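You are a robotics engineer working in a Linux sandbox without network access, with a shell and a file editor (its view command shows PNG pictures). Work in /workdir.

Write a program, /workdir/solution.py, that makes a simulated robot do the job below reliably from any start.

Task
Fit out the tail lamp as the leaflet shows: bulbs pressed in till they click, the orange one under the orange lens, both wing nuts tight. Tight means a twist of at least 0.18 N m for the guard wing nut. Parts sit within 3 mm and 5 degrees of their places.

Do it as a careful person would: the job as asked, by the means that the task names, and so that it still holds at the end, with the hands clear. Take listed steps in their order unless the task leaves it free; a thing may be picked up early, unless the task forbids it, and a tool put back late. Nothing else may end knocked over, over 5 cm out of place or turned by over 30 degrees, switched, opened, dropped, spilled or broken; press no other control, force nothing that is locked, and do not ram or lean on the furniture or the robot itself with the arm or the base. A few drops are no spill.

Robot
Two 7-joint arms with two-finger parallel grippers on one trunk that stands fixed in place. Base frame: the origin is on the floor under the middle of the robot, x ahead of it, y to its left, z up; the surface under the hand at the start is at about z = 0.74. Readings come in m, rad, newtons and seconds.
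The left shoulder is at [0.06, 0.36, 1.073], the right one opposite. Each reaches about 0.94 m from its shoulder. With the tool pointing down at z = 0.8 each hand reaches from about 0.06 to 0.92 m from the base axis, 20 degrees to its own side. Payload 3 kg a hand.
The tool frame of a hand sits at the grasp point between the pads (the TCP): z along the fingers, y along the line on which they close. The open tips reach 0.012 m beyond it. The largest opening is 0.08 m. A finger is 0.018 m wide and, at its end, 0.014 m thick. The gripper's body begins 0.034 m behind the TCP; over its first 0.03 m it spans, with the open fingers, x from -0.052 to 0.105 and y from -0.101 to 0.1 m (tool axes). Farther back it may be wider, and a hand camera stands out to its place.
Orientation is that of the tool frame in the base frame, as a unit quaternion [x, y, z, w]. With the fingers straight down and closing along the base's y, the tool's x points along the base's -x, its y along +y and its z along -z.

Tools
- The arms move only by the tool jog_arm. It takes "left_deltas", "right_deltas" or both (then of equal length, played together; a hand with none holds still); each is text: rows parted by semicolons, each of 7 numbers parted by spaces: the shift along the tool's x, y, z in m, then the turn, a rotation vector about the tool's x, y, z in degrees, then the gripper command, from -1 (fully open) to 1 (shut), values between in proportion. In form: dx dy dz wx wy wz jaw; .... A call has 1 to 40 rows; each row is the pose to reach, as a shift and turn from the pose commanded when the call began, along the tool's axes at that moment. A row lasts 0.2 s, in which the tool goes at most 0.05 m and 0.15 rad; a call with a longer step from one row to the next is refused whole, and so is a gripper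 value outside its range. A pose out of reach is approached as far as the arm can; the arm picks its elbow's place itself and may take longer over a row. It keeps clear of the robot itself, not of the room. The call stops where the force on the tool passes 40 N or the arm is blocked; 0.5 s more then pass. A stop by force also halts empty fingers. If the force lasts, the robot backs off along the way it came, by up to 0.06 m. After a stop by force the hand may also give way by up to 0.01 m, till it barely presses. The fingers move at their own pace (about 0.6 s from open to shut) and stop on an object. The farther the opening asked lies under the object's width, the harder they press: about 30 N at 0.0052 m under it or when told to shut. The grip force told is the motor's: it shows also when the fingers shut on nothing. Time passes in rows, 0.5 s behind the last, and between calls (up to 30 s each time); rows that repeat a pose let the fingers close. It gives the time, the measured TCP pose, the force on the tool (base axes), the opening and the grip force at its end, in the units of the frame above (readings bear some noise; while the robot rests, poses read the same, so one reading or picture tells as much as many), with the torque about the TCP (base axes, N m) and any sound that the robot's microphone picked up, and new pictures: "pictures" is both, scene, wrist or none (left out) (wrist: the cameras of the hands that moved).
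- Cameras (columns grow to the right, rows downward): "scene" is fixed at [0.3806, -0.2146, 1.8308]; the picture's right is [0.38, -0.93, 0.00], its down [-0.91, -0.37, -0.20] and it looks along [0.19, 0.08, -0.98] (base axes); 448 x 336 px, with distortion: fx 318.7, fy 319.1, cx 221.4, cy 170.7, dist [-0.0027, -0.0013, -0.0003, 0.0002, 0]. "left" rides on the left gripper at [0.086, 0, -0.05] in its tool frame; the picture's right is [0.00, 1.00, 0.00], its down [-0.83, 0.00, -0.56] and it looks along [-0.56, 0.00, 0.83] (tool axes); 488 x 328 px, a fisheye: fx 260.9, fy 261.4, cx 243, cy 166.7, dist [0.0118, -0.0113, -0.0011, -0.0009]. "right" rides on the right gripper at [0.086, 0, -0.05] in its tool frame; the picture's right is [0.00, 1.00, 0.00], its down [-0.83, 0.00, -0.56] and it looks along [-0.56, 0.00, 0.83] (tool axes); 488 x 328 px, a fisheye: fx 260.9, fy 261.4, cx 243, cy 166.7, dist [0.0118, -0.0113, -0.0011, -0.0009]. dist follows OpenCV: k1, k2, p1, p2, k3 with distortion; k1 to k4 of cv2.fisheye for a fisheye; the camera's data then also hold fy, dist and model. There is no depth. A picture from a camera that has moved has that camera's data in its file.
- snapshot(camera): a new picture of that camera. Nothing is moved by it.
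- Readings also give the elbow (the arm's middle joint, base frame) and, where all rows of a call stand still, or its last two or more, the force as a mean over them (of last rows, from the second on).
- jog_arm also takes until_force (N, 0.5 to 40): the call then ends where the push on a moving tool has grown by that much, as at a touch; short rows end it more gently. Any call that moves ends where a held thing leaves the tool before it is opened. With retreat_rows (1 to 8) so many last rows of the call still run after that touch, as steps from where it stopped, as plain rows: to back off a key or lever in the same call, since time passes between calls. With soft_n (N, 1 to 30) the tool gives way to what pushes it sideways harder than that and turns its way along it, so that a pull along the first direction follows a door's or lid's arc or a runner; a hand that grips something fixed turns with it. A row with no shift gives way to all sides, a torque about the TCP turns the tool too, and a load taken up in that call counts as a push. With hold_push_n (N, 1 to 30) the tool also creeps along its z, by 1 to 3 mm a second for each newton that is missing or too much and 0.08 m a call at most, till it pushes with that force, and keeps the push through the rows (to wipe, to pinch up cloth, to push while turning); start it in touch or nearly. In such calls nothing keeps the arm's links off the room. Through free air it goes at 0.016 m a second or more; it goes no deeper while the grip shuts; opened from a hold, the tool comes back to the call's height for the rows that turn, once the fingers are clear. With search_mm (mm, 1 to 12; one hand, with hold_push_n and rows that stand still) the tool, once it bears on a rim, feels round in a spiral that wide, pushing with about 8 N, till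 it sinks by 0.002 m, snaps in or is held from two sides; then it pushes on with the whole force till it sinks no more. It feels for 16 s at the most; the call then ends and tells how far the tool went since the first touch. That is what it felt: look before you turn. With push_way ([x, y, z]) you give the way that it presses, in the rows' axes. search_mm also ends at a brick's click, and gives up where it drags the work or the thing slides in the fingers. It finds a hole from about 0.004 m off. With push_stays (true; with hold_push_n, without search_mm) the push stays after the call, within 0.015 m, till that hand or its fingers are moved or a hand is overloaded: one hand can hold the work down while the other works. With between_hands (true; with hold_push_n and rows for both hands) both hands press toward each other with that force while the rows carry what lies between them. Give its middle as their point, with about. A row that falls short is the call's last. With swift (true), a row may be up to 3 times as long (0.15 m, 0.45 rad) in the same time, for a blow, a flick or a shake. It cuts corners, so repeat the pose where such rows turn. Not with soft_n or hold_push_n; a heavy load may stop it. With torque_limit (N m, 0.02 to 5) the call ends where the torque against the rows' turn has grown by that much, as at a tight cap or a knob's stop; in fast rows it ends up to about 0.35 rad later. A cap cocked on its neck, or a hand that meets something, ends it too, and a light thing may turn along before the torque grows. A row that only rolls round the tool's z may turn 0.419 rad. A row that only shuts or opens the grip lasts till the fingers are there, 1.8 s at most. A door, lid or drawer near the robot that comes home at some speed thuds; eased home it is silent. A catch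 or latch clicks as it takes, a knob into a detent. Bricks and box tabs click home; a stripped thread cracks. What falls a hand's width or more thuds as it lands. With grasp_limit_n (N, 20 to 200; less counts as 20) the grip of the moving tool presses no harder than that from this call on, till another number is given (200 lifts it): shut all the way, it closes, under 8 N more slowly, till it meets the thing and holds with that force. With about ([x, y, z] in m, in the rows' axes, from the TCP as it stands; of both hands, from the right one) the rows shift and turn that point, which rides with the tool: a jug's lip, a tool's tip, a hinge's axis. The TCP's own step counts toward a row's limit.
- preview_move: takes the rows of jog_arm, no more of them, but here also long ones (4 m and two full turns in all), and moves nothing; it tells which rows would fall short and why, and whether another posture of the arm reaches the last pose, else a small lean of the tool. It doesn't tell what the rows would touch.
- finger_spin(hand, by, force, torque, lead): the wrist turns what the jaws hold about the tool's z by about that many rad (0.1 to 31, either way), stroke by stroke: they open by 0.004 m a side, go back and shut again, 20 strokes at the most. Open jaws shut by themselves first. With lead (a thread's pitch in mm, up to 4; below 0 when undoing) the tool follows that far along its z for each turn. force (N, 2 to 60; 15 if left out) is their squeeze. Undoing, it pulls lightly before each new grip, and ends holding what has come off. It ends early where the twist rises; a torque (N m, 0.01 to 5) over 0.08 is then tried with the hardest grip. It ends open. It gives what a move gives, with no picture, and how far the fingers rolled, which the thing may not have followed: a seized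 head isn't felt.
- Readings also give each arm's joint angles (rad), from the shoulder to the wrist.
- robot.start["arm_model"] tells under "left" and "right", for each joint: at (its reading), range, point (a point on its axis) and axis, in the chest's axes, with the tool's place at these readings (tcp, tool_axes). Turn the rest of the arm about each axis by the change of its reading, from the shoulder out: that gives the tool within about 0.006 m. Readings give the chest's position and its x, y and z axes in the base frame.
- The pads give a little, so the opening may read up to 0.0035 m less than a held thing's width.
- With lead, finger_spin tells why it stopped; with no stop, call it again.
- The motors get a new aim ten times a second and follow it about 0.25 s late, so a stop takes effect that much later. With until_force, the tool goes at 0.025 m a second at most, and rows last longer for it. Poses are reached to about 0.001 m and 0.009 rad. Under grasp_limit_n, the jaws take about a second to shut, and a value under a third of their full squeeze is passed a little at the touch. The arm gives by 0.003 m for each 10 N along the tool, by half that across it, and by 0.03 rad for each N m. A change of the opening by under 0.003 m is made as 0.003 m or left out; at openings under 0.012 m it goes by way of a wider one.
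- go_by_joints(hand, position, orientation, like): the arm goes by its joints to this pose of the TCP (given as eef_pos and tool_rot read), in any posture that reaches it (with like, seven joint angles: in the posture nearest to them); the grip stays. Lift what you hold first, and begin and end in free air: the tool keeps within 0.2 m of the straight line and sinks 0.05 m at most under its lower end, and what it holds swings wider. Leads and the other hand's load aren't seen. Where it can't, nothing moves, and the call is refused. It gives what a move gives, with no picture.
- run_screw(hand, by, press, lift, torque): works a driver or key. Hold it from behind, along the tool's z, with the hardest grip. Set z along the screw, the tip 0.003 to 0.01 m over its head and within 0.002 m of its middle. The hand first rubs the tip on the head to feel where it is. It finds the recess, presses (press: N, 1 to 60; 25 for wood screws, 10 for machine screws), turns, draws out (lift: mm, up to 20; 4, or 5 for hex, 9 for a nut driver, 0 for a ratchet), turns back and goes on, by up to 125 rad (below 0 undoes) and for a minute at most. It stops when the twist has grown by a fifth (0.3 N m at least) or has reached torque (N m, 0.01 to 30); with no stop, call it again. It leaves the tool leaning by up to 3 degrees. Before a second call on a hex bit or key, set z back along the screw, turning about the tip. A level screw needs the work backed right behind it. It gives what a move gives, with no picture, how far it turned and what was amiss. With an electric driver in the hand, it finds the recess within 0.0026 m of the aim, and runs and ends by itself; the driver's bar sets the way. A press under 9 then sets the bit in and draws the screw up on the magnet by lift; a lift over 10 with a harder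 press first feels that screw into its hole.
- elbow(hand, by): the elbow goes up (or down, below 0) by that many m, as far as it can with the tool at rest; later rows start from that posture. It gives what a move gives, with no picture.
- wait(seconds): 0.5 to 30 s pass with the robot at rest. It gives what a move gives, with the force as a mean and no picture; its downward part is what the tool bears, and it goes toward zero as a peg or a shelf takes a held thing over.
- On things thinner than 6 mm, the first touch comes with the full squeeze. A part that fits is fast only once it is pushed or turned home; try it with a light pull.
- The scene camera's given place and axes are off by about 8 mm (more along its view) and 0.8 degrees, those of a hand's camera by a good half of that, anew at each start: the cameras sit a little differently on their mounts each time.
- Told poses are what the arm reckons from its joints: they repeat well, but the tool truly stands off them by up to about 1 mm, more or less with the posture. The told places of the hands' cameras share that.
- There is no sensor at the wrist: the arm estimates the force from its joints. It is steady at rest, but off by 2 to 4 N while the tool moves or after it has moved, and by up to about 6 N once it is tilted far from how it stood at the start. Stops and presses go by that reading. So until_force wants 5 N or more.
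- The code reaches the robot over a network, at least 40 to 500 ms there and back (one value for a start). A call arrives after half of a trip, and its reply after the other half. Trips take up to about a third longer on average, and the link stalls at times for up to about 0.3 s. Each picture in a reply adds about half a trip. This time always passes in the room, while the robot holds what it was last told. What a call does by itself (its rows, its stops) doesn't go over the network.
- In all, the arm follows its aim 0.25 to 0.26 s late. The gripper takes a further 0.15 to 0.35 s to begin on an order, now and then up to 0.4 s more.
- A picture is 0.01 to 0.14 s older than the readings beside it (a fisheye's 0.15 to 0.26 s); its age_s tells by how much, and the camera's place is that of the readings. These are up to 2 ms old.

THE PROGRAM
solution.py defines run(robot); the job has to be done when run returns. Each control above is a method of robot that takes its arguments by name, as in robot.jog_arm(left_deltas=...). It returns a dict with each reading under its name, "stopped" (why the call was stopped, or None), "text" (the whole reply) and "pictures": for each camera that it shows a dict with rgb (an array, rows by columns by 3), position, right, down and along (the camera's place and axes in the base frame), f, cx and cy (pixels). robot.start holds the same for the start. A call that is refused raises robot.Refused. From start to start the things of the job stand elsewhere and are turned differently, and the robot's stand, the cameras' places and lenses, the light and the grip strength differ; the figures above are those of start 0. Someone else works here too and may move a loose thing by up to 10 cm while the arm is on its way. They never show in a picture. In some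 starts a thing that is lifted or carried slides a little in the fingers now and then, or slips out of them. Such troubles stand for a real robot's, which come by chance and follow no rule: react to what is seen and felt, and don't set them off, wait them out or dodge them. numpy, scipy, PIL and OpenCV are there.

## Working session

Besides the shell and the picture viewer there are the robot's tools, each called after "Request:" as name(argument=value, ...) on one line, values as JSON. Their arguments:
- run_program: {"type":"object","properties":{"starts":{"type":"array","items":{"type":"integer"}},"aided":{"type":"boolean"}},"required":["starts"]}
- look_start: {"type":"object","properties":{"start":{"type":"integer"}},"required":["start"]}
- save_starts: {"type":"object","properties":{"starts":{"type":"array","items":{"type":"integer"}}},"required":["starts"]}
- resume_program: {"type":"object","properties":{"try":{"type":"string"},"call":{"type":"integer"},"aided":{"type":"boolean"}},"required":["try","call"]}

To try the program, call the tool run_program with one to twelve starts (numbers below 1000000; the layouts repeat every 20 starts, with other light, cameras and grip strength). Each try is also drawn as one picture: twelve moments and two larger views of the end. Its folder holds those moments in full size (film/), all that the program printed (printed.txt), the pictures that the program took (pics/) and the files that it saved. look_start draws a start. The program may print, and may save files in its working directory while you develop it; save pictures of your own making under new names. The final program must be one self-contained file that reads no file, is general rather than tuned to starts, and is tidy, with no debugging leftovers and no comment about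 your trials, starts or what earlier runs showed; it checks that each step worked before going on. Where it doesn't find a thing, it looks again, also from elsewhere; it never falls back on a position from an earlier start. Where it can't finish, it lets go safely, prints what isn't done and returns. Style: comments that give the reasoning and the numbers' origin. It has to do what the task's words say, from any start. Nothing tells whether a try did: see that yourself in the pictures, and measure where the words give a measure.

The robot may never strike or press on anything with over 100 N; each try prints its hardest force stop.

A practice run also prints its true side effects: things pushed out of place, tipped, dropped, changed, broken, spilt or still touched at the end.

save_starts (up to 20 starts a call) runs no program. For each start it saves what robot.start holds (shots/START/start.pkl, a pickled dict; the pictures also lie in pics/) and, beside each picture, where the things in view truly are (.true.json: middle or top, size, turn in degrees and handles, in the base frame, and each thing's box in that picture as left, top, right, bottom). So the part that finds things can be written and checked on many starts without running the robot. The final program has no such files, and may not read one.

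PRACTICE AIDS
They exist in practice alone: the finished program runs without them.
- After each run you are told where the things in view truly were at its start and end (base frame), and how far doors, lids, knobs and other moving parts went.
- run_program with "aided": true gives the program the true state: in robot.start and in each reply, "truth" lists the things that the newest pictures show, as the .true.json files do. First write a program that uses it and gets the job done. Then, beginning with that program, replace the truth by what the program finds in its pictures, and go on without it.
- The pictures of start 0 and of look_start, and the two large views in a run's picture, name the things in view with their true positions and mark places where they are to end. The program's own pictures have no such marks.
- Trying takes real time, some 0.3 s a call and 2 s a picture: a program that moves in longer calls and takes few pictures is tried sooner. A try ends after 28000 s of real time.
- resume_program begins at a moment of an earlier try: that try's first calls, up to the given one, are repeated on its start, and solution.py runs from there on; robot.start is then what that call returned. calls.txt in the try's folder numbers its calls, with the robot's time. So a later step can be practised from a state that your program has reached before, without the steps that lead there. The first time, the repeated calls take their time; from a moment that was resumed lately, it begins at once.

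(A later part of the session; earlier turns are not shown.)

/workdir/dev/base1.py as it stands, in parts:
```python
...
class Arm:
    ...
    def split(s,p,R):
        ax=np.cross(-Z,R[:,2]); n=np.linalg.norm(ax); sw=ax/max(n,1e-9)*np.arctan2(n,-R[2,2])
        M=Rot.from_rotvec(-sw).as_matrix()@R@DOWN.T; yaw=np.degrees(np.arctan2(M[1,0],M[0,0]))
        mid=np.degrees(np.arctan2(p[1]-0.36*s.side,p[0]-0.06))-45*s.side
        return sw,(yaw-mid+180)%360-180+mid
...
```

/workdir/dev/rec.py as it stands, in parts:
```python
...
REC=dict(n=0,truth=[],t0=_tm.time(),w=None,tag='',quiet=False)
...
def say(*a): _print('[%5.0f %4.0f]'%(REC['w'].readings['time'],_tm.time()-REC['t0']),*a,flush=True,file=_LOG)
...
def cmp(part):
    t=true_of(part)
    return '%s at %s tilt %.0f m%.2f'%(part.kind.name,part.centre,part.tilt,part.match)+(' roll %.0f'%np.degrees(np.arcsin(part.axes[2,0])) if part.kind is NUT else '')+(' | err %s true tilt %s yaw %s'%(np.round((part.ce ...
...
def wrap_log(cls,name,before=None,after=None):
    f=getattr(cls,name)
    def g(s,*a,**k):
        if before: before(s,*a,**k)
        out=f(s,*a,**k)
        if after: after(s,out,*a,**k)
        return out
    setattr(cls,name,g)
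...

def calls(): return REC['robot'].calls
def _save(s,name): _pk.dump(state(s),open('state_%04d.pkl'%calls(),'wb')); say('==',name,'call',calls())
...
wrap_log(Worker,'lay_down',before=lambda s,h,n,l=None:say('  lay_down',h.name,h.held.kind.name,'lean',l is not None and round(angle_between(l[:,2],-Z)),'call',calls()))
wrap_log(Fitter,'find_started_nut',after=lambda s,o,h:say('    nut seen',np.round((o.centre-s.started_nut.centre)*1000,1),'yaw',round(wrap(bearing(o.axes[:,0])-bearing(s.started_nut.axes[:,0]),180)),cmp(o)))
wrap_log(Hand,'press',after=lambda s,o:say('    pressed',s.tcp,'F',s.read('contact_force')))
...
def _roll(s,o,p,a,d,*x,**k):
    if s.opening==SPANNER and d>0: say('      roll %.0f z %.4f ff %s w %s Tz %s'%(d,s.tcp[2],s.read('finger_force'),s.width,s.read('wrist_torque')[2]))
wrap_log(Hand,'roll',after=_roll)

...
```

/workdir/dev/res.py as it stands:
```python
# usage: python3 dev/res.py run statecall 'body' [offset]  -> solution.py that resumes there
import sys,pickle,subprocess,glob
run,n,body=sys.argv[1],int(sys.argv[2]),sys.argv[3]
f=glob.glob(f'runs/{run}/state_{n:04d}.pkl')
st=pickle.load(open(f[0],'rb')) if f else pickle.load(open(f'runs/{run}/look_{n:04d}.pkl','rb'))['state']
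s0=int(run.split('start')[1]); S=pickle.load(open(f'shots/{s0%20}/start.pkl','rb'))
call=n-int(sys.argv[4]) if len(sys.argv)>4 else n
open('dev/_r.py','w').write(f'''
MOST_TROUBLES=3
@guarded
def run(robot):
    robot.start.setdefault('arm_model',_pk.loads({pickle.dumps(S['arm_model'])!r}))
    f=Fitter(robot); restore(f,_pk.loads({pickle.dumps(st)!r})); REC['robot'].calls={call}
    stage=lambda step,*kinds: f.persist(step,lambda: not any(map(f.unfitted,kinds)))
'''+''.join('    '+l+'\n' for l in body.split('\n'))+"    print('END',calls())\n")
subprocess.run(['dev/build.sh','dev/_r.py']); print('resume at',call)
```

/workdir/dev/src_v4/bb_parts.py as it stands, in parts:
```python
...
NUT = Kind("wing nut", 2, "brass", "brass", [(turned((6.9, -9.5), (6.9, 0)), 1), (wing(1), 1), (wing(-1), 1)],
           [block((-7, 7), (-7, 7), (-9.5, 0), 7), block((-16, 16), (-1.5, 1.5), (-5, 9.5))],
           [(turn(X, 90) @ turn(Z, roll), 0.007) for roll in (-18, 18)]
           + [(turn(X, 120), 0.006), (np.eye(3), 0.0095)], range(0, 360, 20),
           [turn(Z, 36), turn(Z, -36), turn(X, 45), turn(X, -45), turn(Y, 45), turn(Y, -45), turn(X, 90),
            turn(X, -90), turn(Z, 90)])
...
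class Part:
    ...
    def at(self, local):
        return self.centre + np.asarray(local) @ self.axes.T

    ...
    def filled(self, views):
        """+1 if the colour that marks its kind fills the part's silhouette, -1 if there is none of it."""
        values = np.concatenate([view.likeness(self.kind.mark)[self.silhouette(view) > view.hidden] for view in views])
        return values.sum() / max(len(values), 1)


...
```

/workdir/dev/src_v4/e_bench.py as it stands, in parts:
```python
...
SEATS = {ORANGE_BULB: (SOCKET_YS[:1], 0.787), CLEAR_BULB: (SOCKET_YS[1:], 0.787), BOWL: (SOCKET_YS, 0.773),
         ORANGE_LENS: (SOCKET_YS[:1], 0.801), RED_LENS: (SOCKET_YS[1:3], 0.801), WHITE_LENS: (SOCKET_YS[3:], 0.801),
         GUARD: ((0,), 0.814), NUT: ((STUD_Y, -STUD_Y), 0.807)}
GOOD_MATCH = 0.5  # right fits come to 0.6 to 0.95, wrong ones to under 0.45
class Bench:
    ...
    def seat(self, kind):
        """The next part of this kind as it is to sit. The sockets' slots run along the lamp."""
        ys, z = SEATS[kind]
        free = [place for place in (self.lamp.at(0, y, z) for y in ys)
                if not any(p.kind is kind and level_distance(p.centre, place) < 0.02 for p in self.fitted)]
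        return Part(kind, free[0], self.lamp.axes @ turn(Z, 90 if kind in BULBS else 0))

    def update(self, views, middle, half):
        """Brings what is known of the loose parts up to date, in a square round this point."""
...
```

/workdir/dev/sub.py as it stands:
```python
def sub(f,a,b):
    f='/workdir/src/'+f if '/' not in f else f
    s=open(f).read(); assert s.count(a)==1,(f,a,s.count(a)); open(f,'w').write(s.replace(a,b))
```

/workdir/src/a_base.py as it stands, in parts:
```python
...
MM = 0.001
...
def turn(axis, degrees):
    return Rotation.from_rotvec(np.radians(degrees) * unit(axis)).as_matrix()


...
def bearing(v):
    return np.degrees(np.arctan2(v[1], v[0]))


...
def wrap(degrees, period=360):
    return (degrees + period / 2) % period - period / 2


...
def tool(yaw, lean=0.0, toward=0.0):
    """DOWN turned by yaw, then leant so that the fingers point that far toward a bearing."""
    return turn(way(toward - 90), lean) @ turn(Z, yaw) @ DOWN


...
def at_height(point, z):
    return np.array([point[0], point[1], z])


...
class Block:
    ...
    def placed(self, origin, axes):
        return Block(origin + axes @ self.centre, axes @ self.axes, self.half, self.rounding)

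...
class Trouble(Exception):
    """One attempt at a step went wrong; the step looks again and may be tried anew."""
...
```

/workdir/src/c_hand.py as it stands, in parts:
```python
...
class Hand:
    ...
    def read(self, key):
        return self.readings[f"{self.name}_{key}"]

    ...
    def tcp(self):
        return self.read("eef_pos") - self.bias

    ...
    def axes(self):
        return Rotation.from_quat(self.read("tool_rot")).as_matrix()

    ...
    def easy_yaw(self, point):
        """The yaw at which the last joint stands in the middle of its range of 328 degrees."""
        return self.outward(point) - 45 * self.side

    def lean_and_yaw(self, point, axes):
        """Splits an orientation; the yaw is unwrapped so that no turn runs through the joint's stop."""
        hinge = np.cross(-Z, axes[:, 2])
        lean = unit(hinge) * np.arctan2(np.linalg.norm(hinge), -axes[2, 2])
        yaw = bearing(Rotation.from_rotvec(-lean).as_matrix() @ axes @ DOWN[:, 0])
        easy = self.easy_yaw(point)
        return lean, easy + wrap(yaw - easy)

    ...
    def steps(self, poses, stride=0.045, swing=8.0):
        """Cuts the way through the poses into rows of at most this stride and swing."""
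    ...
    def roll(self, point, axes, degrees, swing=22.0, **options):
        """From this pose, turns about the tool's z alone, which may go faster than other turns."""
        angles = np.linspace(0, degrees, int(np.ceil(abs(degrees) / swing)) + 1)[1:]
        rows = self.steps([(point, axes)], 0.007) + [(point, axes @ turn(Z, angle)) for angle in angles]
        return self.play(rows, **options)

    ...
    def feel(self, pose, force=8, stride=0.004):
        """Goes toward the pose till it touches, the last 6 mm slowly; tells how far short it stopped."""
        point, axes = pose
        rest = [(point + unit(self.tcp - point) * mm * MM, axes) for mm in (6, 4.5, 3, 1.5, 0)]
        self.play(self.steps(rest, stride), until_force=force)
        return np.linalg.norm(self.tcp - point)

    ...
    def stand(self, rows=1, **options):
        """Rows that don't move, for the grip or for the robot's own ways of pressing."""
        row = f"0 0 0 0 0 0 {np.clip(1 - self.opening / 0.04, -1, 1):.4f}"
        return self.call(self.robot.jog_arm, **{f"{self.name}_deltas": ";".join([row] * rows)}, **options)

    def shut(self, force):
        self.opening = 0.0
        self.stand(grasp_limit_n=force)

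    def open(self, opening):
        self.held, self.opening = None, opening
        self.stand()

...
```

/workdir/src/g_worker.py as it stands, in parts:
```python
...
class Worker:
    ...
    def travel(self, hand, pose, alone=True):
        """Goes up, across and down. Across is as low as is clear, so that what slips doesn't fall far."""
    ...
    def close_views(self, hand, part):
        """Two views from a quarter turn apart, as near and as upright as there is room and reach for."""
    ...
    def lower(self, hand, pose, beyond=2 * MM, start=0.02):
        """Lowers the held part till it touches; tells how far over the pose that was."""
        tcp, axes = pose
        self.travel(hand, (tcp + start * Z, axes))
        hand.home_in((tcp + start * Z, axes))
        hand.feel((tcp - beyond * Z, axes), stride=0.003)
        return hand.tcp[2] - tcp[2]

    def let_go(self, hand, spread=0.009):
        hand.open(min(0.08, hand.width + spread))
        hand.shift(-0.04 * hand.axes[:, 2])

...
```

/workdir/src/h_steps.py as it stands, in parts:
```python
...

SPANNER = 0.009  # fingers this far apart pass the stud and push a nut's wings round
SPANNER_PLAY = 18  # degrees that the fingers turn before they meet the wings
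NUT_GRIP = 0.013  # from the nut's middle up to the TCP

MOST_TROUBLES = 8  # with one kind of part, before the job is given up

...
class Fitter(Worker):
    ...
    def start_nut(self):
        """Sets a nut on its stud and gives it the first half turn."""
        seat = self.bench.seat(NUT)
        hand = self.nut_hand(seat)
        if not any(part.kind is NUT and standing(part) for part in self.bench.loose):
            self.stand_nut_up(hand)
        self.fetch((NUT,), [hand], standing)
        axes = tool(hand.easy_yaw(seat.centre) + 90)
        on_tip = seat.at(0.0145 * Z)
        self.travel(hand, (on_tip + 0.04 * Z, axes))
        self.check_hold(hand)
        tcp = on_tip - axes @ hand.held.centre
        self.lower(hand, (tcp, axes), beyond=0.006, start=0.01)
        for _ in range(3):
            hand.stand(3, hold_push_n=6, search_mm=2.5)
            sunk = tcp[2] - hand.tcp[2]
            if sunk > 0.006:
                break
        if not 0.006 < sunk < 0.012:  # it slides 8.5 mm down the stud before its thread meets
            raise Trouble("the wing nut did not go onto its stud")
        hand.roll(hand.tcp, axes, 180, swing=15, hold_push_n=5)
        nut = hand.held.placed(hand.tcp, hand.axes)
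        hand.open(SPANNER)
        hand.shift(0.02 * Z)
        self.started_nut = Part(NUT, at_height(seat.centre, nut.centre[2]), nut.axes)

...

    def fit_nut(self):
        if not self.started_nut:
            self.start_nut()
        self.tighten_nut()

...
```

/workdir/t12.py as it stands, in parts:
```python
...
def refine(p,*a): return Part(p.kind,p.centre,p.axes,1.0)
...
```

```bash
cd /workdir && for r in 013 014 015; do echo "--- $r"; cut -c1-150 runs/$r*/printed.txt | tail -22; done
```

```text
--- 013
(array([ 0.9, -0.4, -0. ]), array([-0.26,  0.05,  0.  ])) [-0.74, -0.208, 1.059, 2.826, -2.855, 0.454, 0.082]
   settle 4 [-0.   0.4 -0.3] [0.   0.05 0.  ]
 left [0.4356, 0.2799, 0.7635] F [-1.8, 2.1, -0.5] T [0.01, -0.11, -0.13] w 0.0 0.1 j7 -0.269
   NUT [0.682, 0.247, 0.758] 50.0 120
left grip 0.04 0.0 [-2.1, 2.2, -0.6]
   NUT [0.682, 0.247, 0.758] 50.0 120
   NUT [0.682, 0.247, 0.758] 50.0 120
off [-0.003  0.     0.006] [0.73283504 0.24305839 0.765     ]
   settle 4 [-0.  -0.5 -0.4] [0.3  0.35 0.44]
 left [0.7329, 0.2433, 0.7653] F [0.5, 1.2, -0.2] T [-0.08, 0.09, 0.27] w 0.0432 0.0 j7 1.897
left grip 0.03 17.5 [0.4, 1.2, -0.2]
   NUT [0.732, 0.25, 0.878] 7.0 90
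place [0.43711892 0.2        0.76021777] block 0.7469459730622429 pad 0.7457377313737694
(array([-0. , -0.3, -0.2]), array([ 0.26, -0.1 ,  0.25])) [0.41, -0.047, 0.052, 2.78, -2.417, 0.567, -0.342]
   settle 4 [0.1 0.  0.3] [-0.2   0.05  0.16]
 left [0.4372, 0.1995, 0.7608] F [-1.5, 2.2, -0.8] T [0.16, -0.09, -0.05] w 0.03 17.6 j7 -0.094
   NUT [0.438, 0.2, 0.752] 105.0 38
left grip 0.04 0.1 [-1.6, 2.3, -0.6]
   NUT [0.432, 0.2, 0.749] 109.0 0
   NUT [0.432, 0.2, 0.749] 109.0 0
   TRUE guard wing nut [0.682, 0.247, 0.758] 50.0 120
   TRUE guard wing nut [0.432, 0.2, 0.749] 109.0 0
--- 014
1, 1.3992]
left joints allow a turn about the tool's z of: [6.283, -0.698]
the left tool went since the first touch: [0.0, 0.0, 0.0]
chest position: [0.0001, -0.0001, 1.0731]
chest axes: [[1.0, 0.0, 0.0], [0.0, 1.0, 0.0], [0.0, 0.0, 1.0]]
stops so far: 2, the hardest at 87 N
stopped in row 3 (left hand): it sank and bears again, or is held from two sides; the commanded pose is now the measured one
(array([-0.6, -1.1, -8.5]), array([0.08, 0.24, 0.08]))
   NUT [0.603, 0.147, 0.813] -90.0 0
 left [0.6025, 0.1465, 0.8257] F [-1.8, 0.7, 4.1] T [0.07, -0.04, 0.2] w 0.0028 30.1 j7 0.51
(array([-0.8, -0.9, -8.8]), array([  0.09,   0.45, -89.88]))
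   NUT [0.603, 0.147, 0.813] -180.0 0
 left [0.6029, 0.1467, 0.8255] F [0.0, -0.3, 3.5] T [0.25, 0.21, 0.11] w 0.0028 29.4 j7 -0.894
(array([-0.4, -0.7, -9. ]), array([  -0.51,    0.51, -179.84]))
   NUT [0.603, 0.147, 0.813] 90.0 0
left stopped: stopped in row 2 (left hand): the torque grew by the amount asked; the commanded pose is now the measured one
 left [0.6029, 0.1467, 0.8255] F [1.2, -0.3, 0.8] T [0.05, 0.26, 0.01] w 0.0028 30.4 j7 -1.037
(array([-0.4, -0.7, -9. ]), array([  0.48,  -0.48, 170.75]))
   NUT [0.603, 0.147, 0.813] 81.0 0
left grip 0.0096 0.1 [0.9, -0.1, 0.6]
   NUT [0.603, 0.147, 0.813] 81.0 0
   NUT [0.603, 0.147, 0.813] 81.0 0
--- 015
   NUT [0.603, 0.147, 0.812] -55.0 0
2 637.0 [0.6025, 0.147, 0.8256] -75.5 F [1.8, -0.4, -1.1] Tz 0.05 w 0.0088 1.0 None
3 638.2 [0.6028, 0.1464, 0.8262] -78.6 F [-0.4, 0.2, -1.4] Tz 0.04 w 0.0092 1.3 None
   NUT [0.603, 0.147, 0.812] -61.0 0
4 639.7 [0.603, 0.1465, 0.8262] -81.7 F [-0.6, 0.4, -0.3] Tz 0.03 w 0.0092 1.4 None
5 641.0 [0.6033, 0.1467, 0.8263] -84.2 F [-0.7, 0.2, -0.6] Tz 0.0 w 0.0088 1.4 None
   NUT [0.603, 0.147, 0.812] -69.0 0
6 642.5 [0.6034, 0.1476, 0.8265] -87.8 F [0.2, 0.6, -0.1] Tz -0.05 w 0.0088 0.5 None
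7 643.8 [0.6028, 0.1463, 0.8262] -90.3 F [0.3, 1.0, -0.7] Tz -0.01 w 0.0088 0.2 None
   NUT [0.603, 0.147, 0.812] -74.0 0
8 645.2 [0.603, 0.1464, 0.8256] -93.4 F [0.7, 1.3, -1.3] Tz 0.08 w 0.0088 1.2 None
9 646.5 [0.6029, 0.1471, 0.8256] -96.6 F [-1.9, -0.1, -0.1] Tz -0.02 w 0.0088 1.1 None
   NUT [0.603, 0.147, 0.812] -79.0 0
10 647.9 [0.6028, 0.1463, 0.8266] -99.3 F [-1.0, 1.9, -0.5] Tz -0.1 w 0.0088 1.0 None
11 649.1 [0.6033, 0.147, 0.8261] -102.7 F [-2.7, 2.0, 0.1] Tz -0.07 w 0.0088 1.1 None
   NUT [0.603, 0.147, 0.812] -86.0 0
12 650.6 [0.603, 0.147, 0.8262] -105.4 F [-0.9, 1.5, -0.6] Tz 0.03 w 0.0088 2.0 None
13 651.8 [0.6031, 0.1463, 0.8261] -108.6 F [-1.9, 2.3, -0.4] Tz 0.1 w 0.0092 1.2 None
   NUT [0.603, 0.147, 0.812] -91.0 0
14 653.2 [0.6031, 0.1467, 0.8263] -111.3 F [-1.1, 1.2, -0.2] Tz 0.01 w 0.0088 0.3 None
15 654.5 [0.6031, 0.1467, 0.8264] -114.4 F [-0.3, 0.1, -0.5] Tz 0.07 w 0.0088 0.9 None
   NUT [0.603, 0.147, 0.812] -97.0 0
```

```bash
cd /workdir && cat > /tmp/e.py <<'EOF'
exec(open('dev/sub.py').read())
s=open('src/h_steps.py').read()
a=s.index("        on_tip = seat.at(0.0145 * Z)"); b=s.index('    def fit_nut(self):')
s=s[:a]+'''        tcp = seat.at(0.0145 * Z) - axes @ hand.held.centre  # with the nut's base on the stud's tip
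        self.lower(hand, (tcp, axes), beyond=0.013, start=0.01)
        for _ in range(3):
            if tcp[2] - hand.tcp[2] < 0.006:
                hand.stand(3, hold_push_n=6, search_mm=2.5)
        if not 0.006 < tcp[2] - hand.tcp[2] < 0.012:  # it slides 8.5 mm down the stud before its thread meets
            raise Trouble("the wing nut did not go onto its stud")
        hand.roll(hand.tcp, axes, 180, swing=15, hold_push_n=5)
        self.started_nut = hand.held.placed(hand.tcp, hand.axes)
        self.let_go(hand, SPANNER)

    def nut_hand(self, nut):
        return self.left if nut.centre[1] > self.bench.lamp.middle[1] else self.right

    def find_started_nut(self, hand):
        """Looks where the started nut sits, how high, and how its wings stand."""
        nut, views = self.started_nut, self.close_views(hand, self.started_nut)
        guesses = [Part(NUT, at_height(nut.centre, SEATS[NUT][1] + rise), turn(Z, yaw))
                   for rise, yaw in product((0.001, 0.005), range(0, 180, 30))]
        seen = max((refine(guess, views, (0.003, 0.003, 0.004, 2, 2, 30)) for guess in guesses), key=lambda p: p.match)
        if seen.filled(views) < -0.7:
            self.started_nut = None
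        if seen.match < GOOD_MATCH:
            raise Trouble("the wing nut was not seen on its stud")
        self.started_nut = seen
        return seen

    def tighten_nut(self):
        """Turns the started nut, half a turn to a stroke, with the open fingers as a spanner.

        The thread's pitch is 1 mm. The nut first meets the guard about 65 degrees before the whole
        lamp would turn with it, so near there the strokes are cut into halves of that.
        """
        hand, seat_z = self.nut_hand(self.started_nut), SEATS[NUT][1]
        nut = self.find_started_nut(hand)
        last = hand.easy_yaw(nut.centre) - 90 - SPANNER_PLAY
        yaw = last + 45 + (bearing(nut.axes[:, 0]) - last - 45) % 180
        hand.opening = SPANNER
        self.travel(hand, (nut.centre + (NUT_GRIP + 0.012) * Z, tool(yaw)))
        for _ in range(18):
            point = nut.centre + NUT_GRIP * Z
            hand.roll(point + 0.012 * Z, hand.axes, hand.lean_and_yaw(point, hand.axes)[1] - yaw)
            if hand.feel((point, tool(yaw)), force=10) > 3 * MM:
                raise Trouble("the fingers did not get down beside the nut's wings")
            yaws = np.linspace(yaw, last, 2 if nut.centre[2] - seat_z > 2.5 * MM else 8)
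            for start, end in zip(yaws, yaws[1:]):
                hand.roll(point, tool(start), start - end)
                if hand.read("finger_force") > 5:
                    return self.finish_nut(hand, point, end)
            nut.centre[2] = max(nut.centre[2] - (yaw - last - SPANNER_PLAY) / 360 * MM, seat_z)
            yaw = last + SPANNER_PLAY + 180
        raise Trouble("the wing nut does not get tight")

    def finish_nut(self, hand, point, yaw):
        """The wings pry the fingers apart with a lever of 18 mm, so 18 N in the grip is over 0.3 N m."""
        for _ in range(10):
            if hand.read("finger_force") >= 18:
                break
            hand.roll(point, tool(yaw), 4)
            hand.stand()
            yaw -= 4
        tight = hand.read("finger_force") >= 14
        self.let_go(hand)
        if not tight:
            raise Trouble("the wing nut caught, but is not tight")
        self.bench.fitted.append(Part(NUT, self.started_nut.centre, turn(Z, yaw + SPANNER_PLAY)))
        self.started_nut = None

'''+s[b:]
open('src/h_steps.py','w').write(s)
sub('h_steps.py','SPANNER = 0.009 ','SPANNER = 0.0125 ')
sub('h_steps.py','SPANNER_PLAY = 18 ','SPANNER_PLAY = 26 ')
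sub('h_steps.py','NUT_GRIP = 0.013 ','NUT_GRIP = 0.014 ')
sub('/workdir/dev/rec.py',"""after=lambda s,o,h:say('    nut seen',np.round((o.centre-s.started_nut.centre)*1000,1),'yaw',round(wrap(bearing(o.axes[:,0])-bearing(s.started_nut.axes[:,0]),180)),cmp(o)))""","""before=lambda s,h:REC.update(sn=s.started_nut),after=lambda s,o,h:say('    nut seen',np.round((o.centre-REC['sn'].centre)*1000,1),'yaw',round(bearing(o.axes[:,0])),cmp(o)))""")
sub('/workdir/dev/rec.py',"""def calls():""","""wrap_log(Worker,'let_go',before=lambda s,h,*a:h.opening==SPANNER and say('    spanner off ff',h.read('finger_force'),'w',h.width,'Tz',h.read('wrist_torque')[2],'F',h.read('contact_force')))
def calls():""")
EOF
python3 /tmp/e.py; python3 dev/res.py 025_start0 601 'stage(f.fit_nut,NUT); f.stand_down()'
```

```text
1768 solution.py
resume at 601
```

Request:
resume_program(try="runs/025_start0", call=601, aided=true)

```text
start 0: the program ran to its end; ended at 1489 s after 321 calls; force stops 0; side effects: none; picture: runs/026_start0/film.png
truly, at the start (base frame, m): lamp guard middle [0.82, -0.03, 0.771], turned -90.0 degrees; reflector bowl middle [0.64, -0.378, 0.763], turned 157.0 degrees; orange lens middle [0.703, -0.076, 0.767], turned -7.0 degrees; reflector bowl middle [0.543, -0.421, 0.761], turned -39.0 degrees; red lens middle [0.703, 0.155, 0.767], turned 168.0 degrees; reflector bowl middle [0.759, -0.262, 0.763], turned 90.0 degrees; red lens middle [0.715, -0.18, 0.767], turned -90.0 degrees; reflector bowl middle [0.764, -0.407, 0.763], turned 115.0 degrees; white lens middle [0.715, 0.02, 0.767], turned -90.0 degrees; orange bulb middle [0.624, 0.402, 0.75], turned 88.0 degrees; clear bulb middle [0.496, 0.086, 0.75], turned -85.0 degrees;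 clear bulb middle [0.557, 0.239, 0.762], turned -154.0 degrees; clear bulb middle [0.519, 0.232, 0.75], turned 114.0 degrees; guard wing nut middle [0.686, 0.269, 0.759], turned 113.0 degrees; guard wing nut middle [0.732, 0.249, 0.759], turned 8.0 degrees; tail lamp housing middle [0.599, -0.024, 0.782], turned -90.0 degrees
truly, at the end (base frame, m): lamp guard middle [0.601, -0.03, 0.815], turned -90.0 degrees; orange lens middle [0.6, 0.096, 0.801], turned 80.0 degrees; red lens middle [0.601, -0.072, 0.801], turned 147.0 degrees; red lens middle [0.6, 0.012, 0.801], turned -82.0 degrees; white lens middle [0.602, -0.156, 0.801], turned -90.0 degrees; guard wing nut middle [0.602, -0.205, 0.809], turned 108.0 degrees; guard wing nut middle [0.599, 0.147, 0.807], turned -17.0 degrees; tail lamp housing middle [0.597, -0.024, 0.782], turned -90.0 degrees; tail lamp job board middle [0.705, -0.03, 0.751], turned -90.0 degrees; tail lamp leaflet middle [0.985, -0.03, 0.873], turned -90.0 degrees
Trouble: the wing nut caught, but is not tight.
Trouble: the wing nut caught, but is not tight.
Trouble: the wing nut caught, but is not tight.
CRASH Trouble('the wing nut caught, but is not tight') ['run', '<lambda>', 'persist', 'fit_nut', 'tighten_nut', 'finish_nut']
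```

```bash
cd /workdir; cut -c1-150 runs/026_start0/log.txt | sed 's/wing nut at//; s/stopped in row//; s/the commanded pose is now the measured one//' | grep -v "inspect\|pick \|shut \|lay_down\|lowered" | sed 's/^\[ *\([0-9]*\) *[0-9]*\] */\1 /' | head -150
```

```text
984 == tighten_nut  call 601
990 nut seen [-3.6 -0.8 -1.4] yaw 23  [0.5997 0.147  0.8115] tilt 1 m0.84 roll -1 | err [ 0.7  0.  -1.5] true tilt 0 yaw 24.0
1002 roll 205 z 0.8255 ff 0.1 w 0.0124 Tz 0.08
1011 roll 206 z 0.8252 ff 0.2 w 0.0128 Tz -0.11
1019 roll 206 z 0.8242 ff 1.0 w 0.0124 Tz 0.03
1026 roll 206 z 0.8241 ff 0.8 w 0.0124 Tz 0.16
1033 roll 29 z 0.8231 ff 1.2 w 0.0124 Tz 0.16
1034 roll 29 z 0.8232 ff 0.8 w 0.0124 Tz 0.26
1035 roll 29 z 0.8244 ff 0.7 w 0.0124 Tz -0.05
1036 roll 29 z 0.8231 ff 1.3 w 0.0124 Tz 0.04
1038 roll 29 z 0.8233 ff 1.1 w 0.0124 Tz -0.1
1039 roll 29 z 0.8233 ff 2.1 w 0.0128 Tz 0.11
1040 roll 29 z 0.8233 ff 1.2 w 0.0124 Tz 0.1
1046 roll 29 z 0.8224 ff 0.6 w 0.0124 Tz 0.06
1048 roll 29 z 0.8226 ff 1.2 w 0.0124 Tz 0.05
1049 roll 29 z 0.8227 ff 0.6 w 0.0124 Tz 0.06
1050 roll 29 z 0.8231 ff 1.4 w 0.0128 Tz 0.01
1052 roll 29 z 0.8234 ff 0.9 w 0.0124 Tz 0.21
1053 roll 29 z 0.8226 ff 0.7 w 0.0124 Tz 0.04
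1054 roll 29 z 0.8227 ff 1.2 w 0.0124 Tz 0.16
1060 roll 29 z 0.8218 ff 0.0 w 0.0124 Tz 0.12
1061 roll 29 z 0.8219 ff 1.0 w 0.0128 Tz -0.11
1063 roll 29 z 0.8227 ff 0.5 w 0.0124 Tz 0.01
1064 roll 29 z 0.8228 ff 0.8 w 0.0124 Tz -0.14
1065 roll 29 z 0.8225 ff 0.6 w 0.0124 Tz 0.05
1066 roll 29 z 0.8225 ff 0.7 w 0.0124 Tz 0.19
1068 roll 29 z 0.8220 ff 0.8 w 0.0124 Tz 0.06
1074 roll 29 z 0.8220 ff 1.4 w 0.0128 Tz 0.15
1075 roll 29 z 0.8224 ff 0.9 w 0.0124 Tz 0.03
1076 roll 29 z 0.8219 ff 0.9 w 0.0124 Tz 0.11
1078 roll 29 z 0.8220 ff 1.3 w 0.0124 Tz -0.02
1079 roll 29 z 0.8222 ff 1.2 w 0.0128 Tz 0.03
1080 roll 29 z 0.8220 ff 0.8 w 0.0124 Tz 0.0
1081 roll 29 z 0.8214 ff 1.1 w 0.0124 Tz 0.02
1087 roll 29 z 0.8207 ff 0.0 w 0.0124 Tz 0.0
1089 roll 29 z 0.8208 ff 1.2 w 0.0128 Tz 0.17
1090 roll 29 z 0.8213 ff 0.8 w 0.0124 Tz 0.02
1091 roll 29 z 0.8214 ff 1.5 w 0.0124 Tz 0.15
1092 roll 29 z 0.8215 ff 0.7 w 0.0124 Tz 0.18
1094 roll 29 z 0.8219 ff 0.6 w 0.0124 Tz 0.13
1095 roll 29 z 0.8212 ff 1.4 w 0.0124 Tz 0.19
1101 roll 29 z 0.8201 ff 0.1 w 0.012 Tz 0.06
1102 roll 29 z 0.8201 ff 1.1 w 0.0128 Tz 0.02
1104 roll 29 z 0.8200 ff 1.0 w 0.0124 Tz 0.15
1105 roll 29 z 0.8213 ff 1.6 w 0.0124 Tz 0.07
1106 roll 29 z 0.8216 ff 1.1 w 0.0128 Tz -0.07
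1107 roll 29 z 0.8210 ff 0.8 w 0.0124 Tz -0.04
1108 roll 29 z 0.8207 ff 0.9 w 0.0124 Tz -0.02
1115 roll 29 z 0.8198 ff 0.4 w 0.0124 Tz 0.05
1116 roll 29 z 0.8202 ff 0.8 w 0.0124 Tz 0.11
1117 roll 29 z 0.8216 ff 1.0 w 0.0128 Tz -0.05
1118 roll 29 z 0.8207 ff 1.2 w 0.0128 Tz 0.04
1120 roll 29 z 0.8207 ff 1.4 w 0.0128 Tz -0.02
1121 roll 29 z 0.8213 ff 0.9 w 0.0124 Tz -0.05
1123 roll 29 z 0.8210 ff 0.1 w 0.0128 Tz 0.09
1129 roll 29 z 0.8195 ff 0.0 w 0.0128 Tz 0.0
1131 roll 29 z 0.8210 ff 3.5 w 0.0084 Tz 0.12
1132 roll 29 z 0.8212 ff 3.3 w 0.008 Tz 0.18
1134 roll 29 z 0.8208 ff 0.0 w 0.0124 Tz -0.09
1136 roll 29 z 0.8212 ff 0.0 w 0.0124 Tz -0.09
1138 roll 29 z 0.8212 ff 8.3 w 0.0112 Tz 0.39
1138 finish at z 0.8212 ff 8.3 w 0.0112 Tz 0.39
1139 roll 4 z 0.8212 ff 9.3 w 0.0116 Tz 0.21
1141 roll 4 z 0.8210 ff 9.9 w 0.0116 Tz 0.2
1143 roll 4 z 0.8207 ff 9.8 w 0.0116 Tz 0.38
1144 roll 4 z 0.8207 ff 10.2 w 0.0116 Tz 0.19
1146 roll 4 z 0.8207 ff 11.2 w 0.012 Tz 0.35
1148 roll 4 z 0.8208 ff 11.5 w 0.012 Tz 0.24
1150 roll 4 z 0.8209 ff 12.5 w 0.0124 Tz 0.3
1153 roll 4 z 0.8218 ff 0.0 w 0.0124 Tz 0.07
1155 roll 4 z 0.8209 ff 0.1 w 0.0124 Tz 0.19
1157 roll 4 z 0.8208 ff 0.0 w 0.0128 Tz 0.07
1158 spanner off ff 0.0 w 0.0128 Tz 0.07 F [0.4, 1.9, -0.2]
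1160 Trouble: the wing nut caught, but is not tight.
1160 RECOVER call 714
1183 survey missing [('wing nut', 1)] call 732
1183 == tighten_nut  call 732
1192 nut seen [-0.3  0.2 -0.7] yaw 10  [0.5994 0.1472 0.8063] tilt 0 m0.76 roll -0 | err [ 0.4  1.2 -0.7] true tilt 0 yaw 10.0
1204 roll 28 z 0.8204 ff 0.7 w 0.0124 Tz 0.15
1206 roll 28 z 0.8204 ff 16.6 w 0.0152 Tz 0.4
1206 finish at z 0.8204 ff 16.6 w 0.0152 Tz 0.4
1207 roll 4 z 0.8203 ff 19.7 w 0.016 Tz 0.55
1209 roll 4 z 0.8203 ff 20.4 w 0.0164 Tz 0.67
1209 spanner off ff 18.5 w 0.0156 Tz 0.6 F [1.5, 3.2, -0.1]
1212 == start_nut  call 750
1263 hand_over call 781
1263 REFUSED go_by_joints it found no way there; nothing moved after call 781 (array([ 17.,  18.,  -2., 149.,   3.,  12.,  99.]), array([ 3
1333 == tighten_nut  call 821
1340 nut seen [-0.6  0.9  1.2] yaw 149  [ 0.6021 -0.205   0.8138] tilt 0 m0.75 roll -0 | err [0.1 1.  0.8] true tilt 0 yaw -29.
1353 roll 204 z 0.8278 ff 0.1 w 0.0128 Tz 0.02
1362 roll 206 z 0.8278 ff 0.1 w 0.0128 Tz 0.05
1370 roll 206 z 0.8269 ff 0.1 w 0.012 Tz 0.04
1378 roll 206 z 0.8265 ff 0.1 w 0.0124 Tz 0.02
1387 roll 206 z 0.8258 ff 0.1 w 0.012 Tz 0.09
1394 roll 206 z 0.8255 ff 5.4 w 0.0112 Tz 0.16
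1394 finish at z 0.8255 ff 5.4 w 0.0112 Tz 0.16
1395 roll 4 z 0.8252 ff 5.6 w 0.0112 Tz 0.12
1397 roll 4 z 0.8250 ff 0.9 w 0.014 Tz 0.17
1400 roll 4 z 0.8250 ff 3.6 w 0.0096 Tz 0.12
1402 roll 4 z 0.8254 ff 0.1 w 0.0128 Tz 0.02
1404 roll 4 z 0.8254 ff 0.1 w 0.0128 Tz 0.0
1406 roll 4 z 0.8247 ff 0.2 w 0.0128 Tz 0.09
1408 roll 4 z 0.8250 ff 0.1 w 0.0128 Tz 0.04
1411 roll 4 z 0.8261 ff 0.6 w 0.012 Tz 0.08
1412 roll 4 z 0.8248 ff 0.0 w 0.012 Tz 0.03
1414 roll 4 z 0.8255 ff 1.3 w 0.0124 Tz -0.02
1415 spanner off ff 1.8 w 0.0124 Tz -0.01 F [-1.6, -0.3, -1.5]
1418 Trouble: the wing nut caught, but is not tight.
1418 RECOVER call 869
1443 survey missing [('wing nut', 1)] call 888
1443 == tighten_nut  call 888
1453 nut seen [ 0.2  0.4 -1.6] yaw 112  [ 0.6022 -0.2046  0.8098] tilt 1 m0.71 roll -0 | err [ 0.2  1.4 -0.2] true tilt 0 yaw -
1460 roll 0 z 0.8359 ff 0.1 w 0.0124 Tz -0.04
1465 roll 167 z 0.8237 ff 6.9 w 0.0108 Tz 0.09
1465 finish at z 0.8237 ff 6.9 w 0.0108 Tz 0.09
1466 roll 4 z 0.8236 ff 7.6 w 0.0112 Tz 0.1
1469 roll 4 z 0.8236 ff 2.7 w 0.0124 Tz 0.02
1471 roll 4 z 0.8235 ff 4.0 w 0.0124 Tz 0.08
1474 roll 4 z 0.8244 ff 1.6 w 0.0128 Tz 0.09
1476 roll 4 z 0.8243 ff 0.0 w 0.012 Tz 0.0
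1477 roll 4 z 0.8230 ff 0.0 w 0.012 Tz 0.11
1479 roll 4 z 0.8242 ff 0.7 w 0.0124 Tz 0.11
1482 roll 4 z 0.8244 ff 0.1 w 0.012 Tz 0.06
1484 roll 4 z 0.8233 ff 0.1 w 0.012 Tz 0.05
1486 roll 4 z 0.8234 ff 0.0 w 0.012 Tz 0.01
1487 spanner off ff 0.0 w 0.012 Tz 0.0 F [-1.4, 0.7, -1.0]
1489 Trouble: the wing nut caught, but is not tight.
1489 Traceback (most recent call last):
  File "solution.py", line 1756, in g
    try: f(robot)
         ~^^^^^^^
  File "solution.py", line 1767, in run
    stage(f.fit_nut,NUT); f.stand_down()
    ~~~~~^^^^^^^^^^^^^^^
  File "solution.py", line 1766, in <lambda>
    stage=lambda step,*kinds: f.persist(step,lambda: not any(map(f.unfitted,kinds)))
                              ~~~~~~~~~^^^^^^^^^^^^^^^^^^^^^^^^^^^^^^^^^^^^^^^^^^^^^
  File "solution.py", line 1642, in persist
    step()
    ~~~~^^
  File "solution.py", line 1607, in fit_nut
    self.tighten_nut()
    ~~~~~~~~~~~~~~~~^^
  File "solution.py", line 1722, in g
    out=f(s,*a,**k)
  File "solution.py", line 1584, in tighten_nut
    return self.finish_nut(hand, point, end)
           ~~~~~~~~~~~~~~~^^^^^^^^^^^^^^^^^^
  File "solution.py", line 1722, in g
    out=f(s,*a,**k)
```

```bash
cd /workdir && cat > /tmp/e.py <<'EOF'
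exec(open('dev/sub.py').read())
s=open('src/h_steps.py').read()
a=s.index("    def tighten_nut(self):"); b=s.index('    def fit_nut(self):')
s=s[:a]+'''    def tighten_nut(self):
        """Turns the started nut by its wings, half a turn to a stroke, till it is tight.

        The wrist's torque reading is too rough to tell that, but the grip can: the wings pry the
        fingers apart with a lever of at least their width, 18 mm, which at 20 N takes 0.36 N m.
        Some 30 degrees later the whole lamp would turn, so near the guard the strokes go in such steps.
        """
        hand, seat_z = self.nut_hand(self.started_nut), SEATS[NUT][1]
        nut = self.find_started_nut(hand)
        last, wings = hand.easy_yaw(nut.centre) - 100, bearing(nut.axes[:, 0])
        hand.opening = NUT_OPENING
        self.travel(hand, (nut.centre + (NUT_GRIP + 0.012) * Z, tool(last + 90)))
        for _ in range(18):
            point, yaw = nut.centre + NUT_GRIP * Z, last + 45 + (wings - last - 45) % 180
            hand.roll(point + 0.012 * Z, hand.axes, hand.lean_and_yaw(point, hand.axes)[1] - yaw)
            if hand.feel((point, tool(yaw)), force=10) > 3 * MM:
                raise Trouble("the fingers did not get down beside the nut's wings")
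            hand.shut(20)
            if not 1.5 * MM < hand.width < PRIED:
                raise Trouble(f"the grip on the nut's wings reads {hand.width / MM:.1f} mm")
            near = nut.centre[2] - seat_z < 2.5 * MM
            yaws = np.linspace(yaw, last, int(np.ceil((yaw - last) / 27)) + 1 if near else 2)
            for start, end in zip(yaws, yaws[1:]):
                hand.roll(point, tool(start), start - end, torque_limit=0.9)
                if hand.width > PRIED:
                    if not near:
                        raise Trouble("the wing nut binds before it should be down")
                    self.bench.fitted.append(Part(NUT, nut.centre, turn(Z, end + 20)))
                    self.started_nut = None
                    return self.let_go(hand)
            wings = hand.lean_and_yaw(point, hand.axes)[1]
            nut.centre[2] = max(nut.centre[2] - (yaw - wings) / 360 * THREAD_PITCH, seat_z)
            hand.open(NUT_OPENING)
        raise Trouble("the wing nut does not get tight")

'''+s[b:]
a=s.index("SPANNER = 0.0125"); b=s.index('MOST_TROUBLES = 8')
s=s[:a]+'''NUT_GRIP = 0.0145  # from the nut's middle up to the TCP, so that the fingertips clear its body
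NUT_OPENING = 0.013  # leaves the wings 25 degrees of play either way
PRIED = 0.0085  # an opening wider than the wings (3 mm) and the stud between them (6 mm) account for
THREAD_PITCH = 0.001

'''+s[b:]
s=s.replace('self.let_go(hand, SPANNER)','self.let_go(hand)')
open('src/h_steps.py','w').write(s)
s=open('dev/rec.py').read()
s='\n'.join(l for l in s.split('\n') if "'finish_nut'" not in l and 'spanner off' not in l)
s=s.replace("if s.opening==SPANNER and d>0:","if 'torque_limit' in k:").replace("s.read('wrist_torque')[2]))\nwrap_log(Hand,'roll'","s.read('wrist_torque')[2]),s.read('contact_force'))\nwrap_log(Hand,'roll'")
open('dev/rec.py','w').write(s)
EOF
python3 /tmp/e.py; python3 dev/res.py 025_start0 601 'stage(f.fit_nut,NUT); f.stand_down()'
```

```text
1761 solution.py
resume at 601
```

Request:
resume_program(try="runs/025_start0", call=601, aided=true)

```text
start 0: the program ran to its end; ended at 1525 s after 308 calls; force stops 0; side effects: none; picture: runs/027_start0/film.png
truly, at the start (base frame, m): lamp guard middle [0.82, -0.03, 0.771], turned -90.0 degrees; reflector bowl middle [0.64, -0.378, 0.763], turned 157.0 degrees; orange lens middle [0.703, -0.076, 0.767], turned -7.0 degrees; reflector bowl middle [0.543, -0.421, 0.761], turned -39.0 degrees; red lens middle [0.703, 0.155, 0.767], turned 168.0 degrees; reflector bowl middle [0.759, -0.262, 0.763], turned 90.0 degrees; red lens middle [0.715, -0.18, 0.767], turned -90.0 degrees; reflector bowl middle [0.764, -0.407, 0.763], turned 115.0 degrees; white lens middle [0.715, 0.02, 0.767], turned -90.0 degrees; orange bulb middle [0.624, 0.402, 0.75], turned 88.0 degrees; clear bulb middle [0.496, 0.086, 0.75], turned -85.0 degrees; clear bulb middle [0.557, 0.239, 0.762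], turned -154.0 degrees; clear bulb middle [0.519, 0.232, 0.75], turned 114.0 degrees; guard wing nut middle [0.686, 0.269, 0.759], turned 113.0 degrees; guard wing nut middle [0.732, 0.249, 0.759], turned 8.0 degrees; tail lamp housing middle [0.599, -0.024, 0.782], turned -90.0 degrees
truly, at the end (base frame, m): lamp guard middle [0.6, -0.029, 0.814], turned -90.0 degrees; orange lens middle [0.6, 0.097, 0.801], turned 21.0 degrees; red lens middle [0.601, -0.071, 0.801], turned 146.0 degrees; red lens middle [0.6, 0.013, 0.801], turned -82.0 degrees; white lens middle [0.601, -0.154, 0.801], turned -90.0 degrees; guard wing nut middle [0.601, -0.205, 0.807], turned 162.0 degrees; guard wing nut middle [0.599, 0.147, 0.807], turned 8.0 degrees
Trouble: the fingers did not get down beside the nut's wings.
END 909
```

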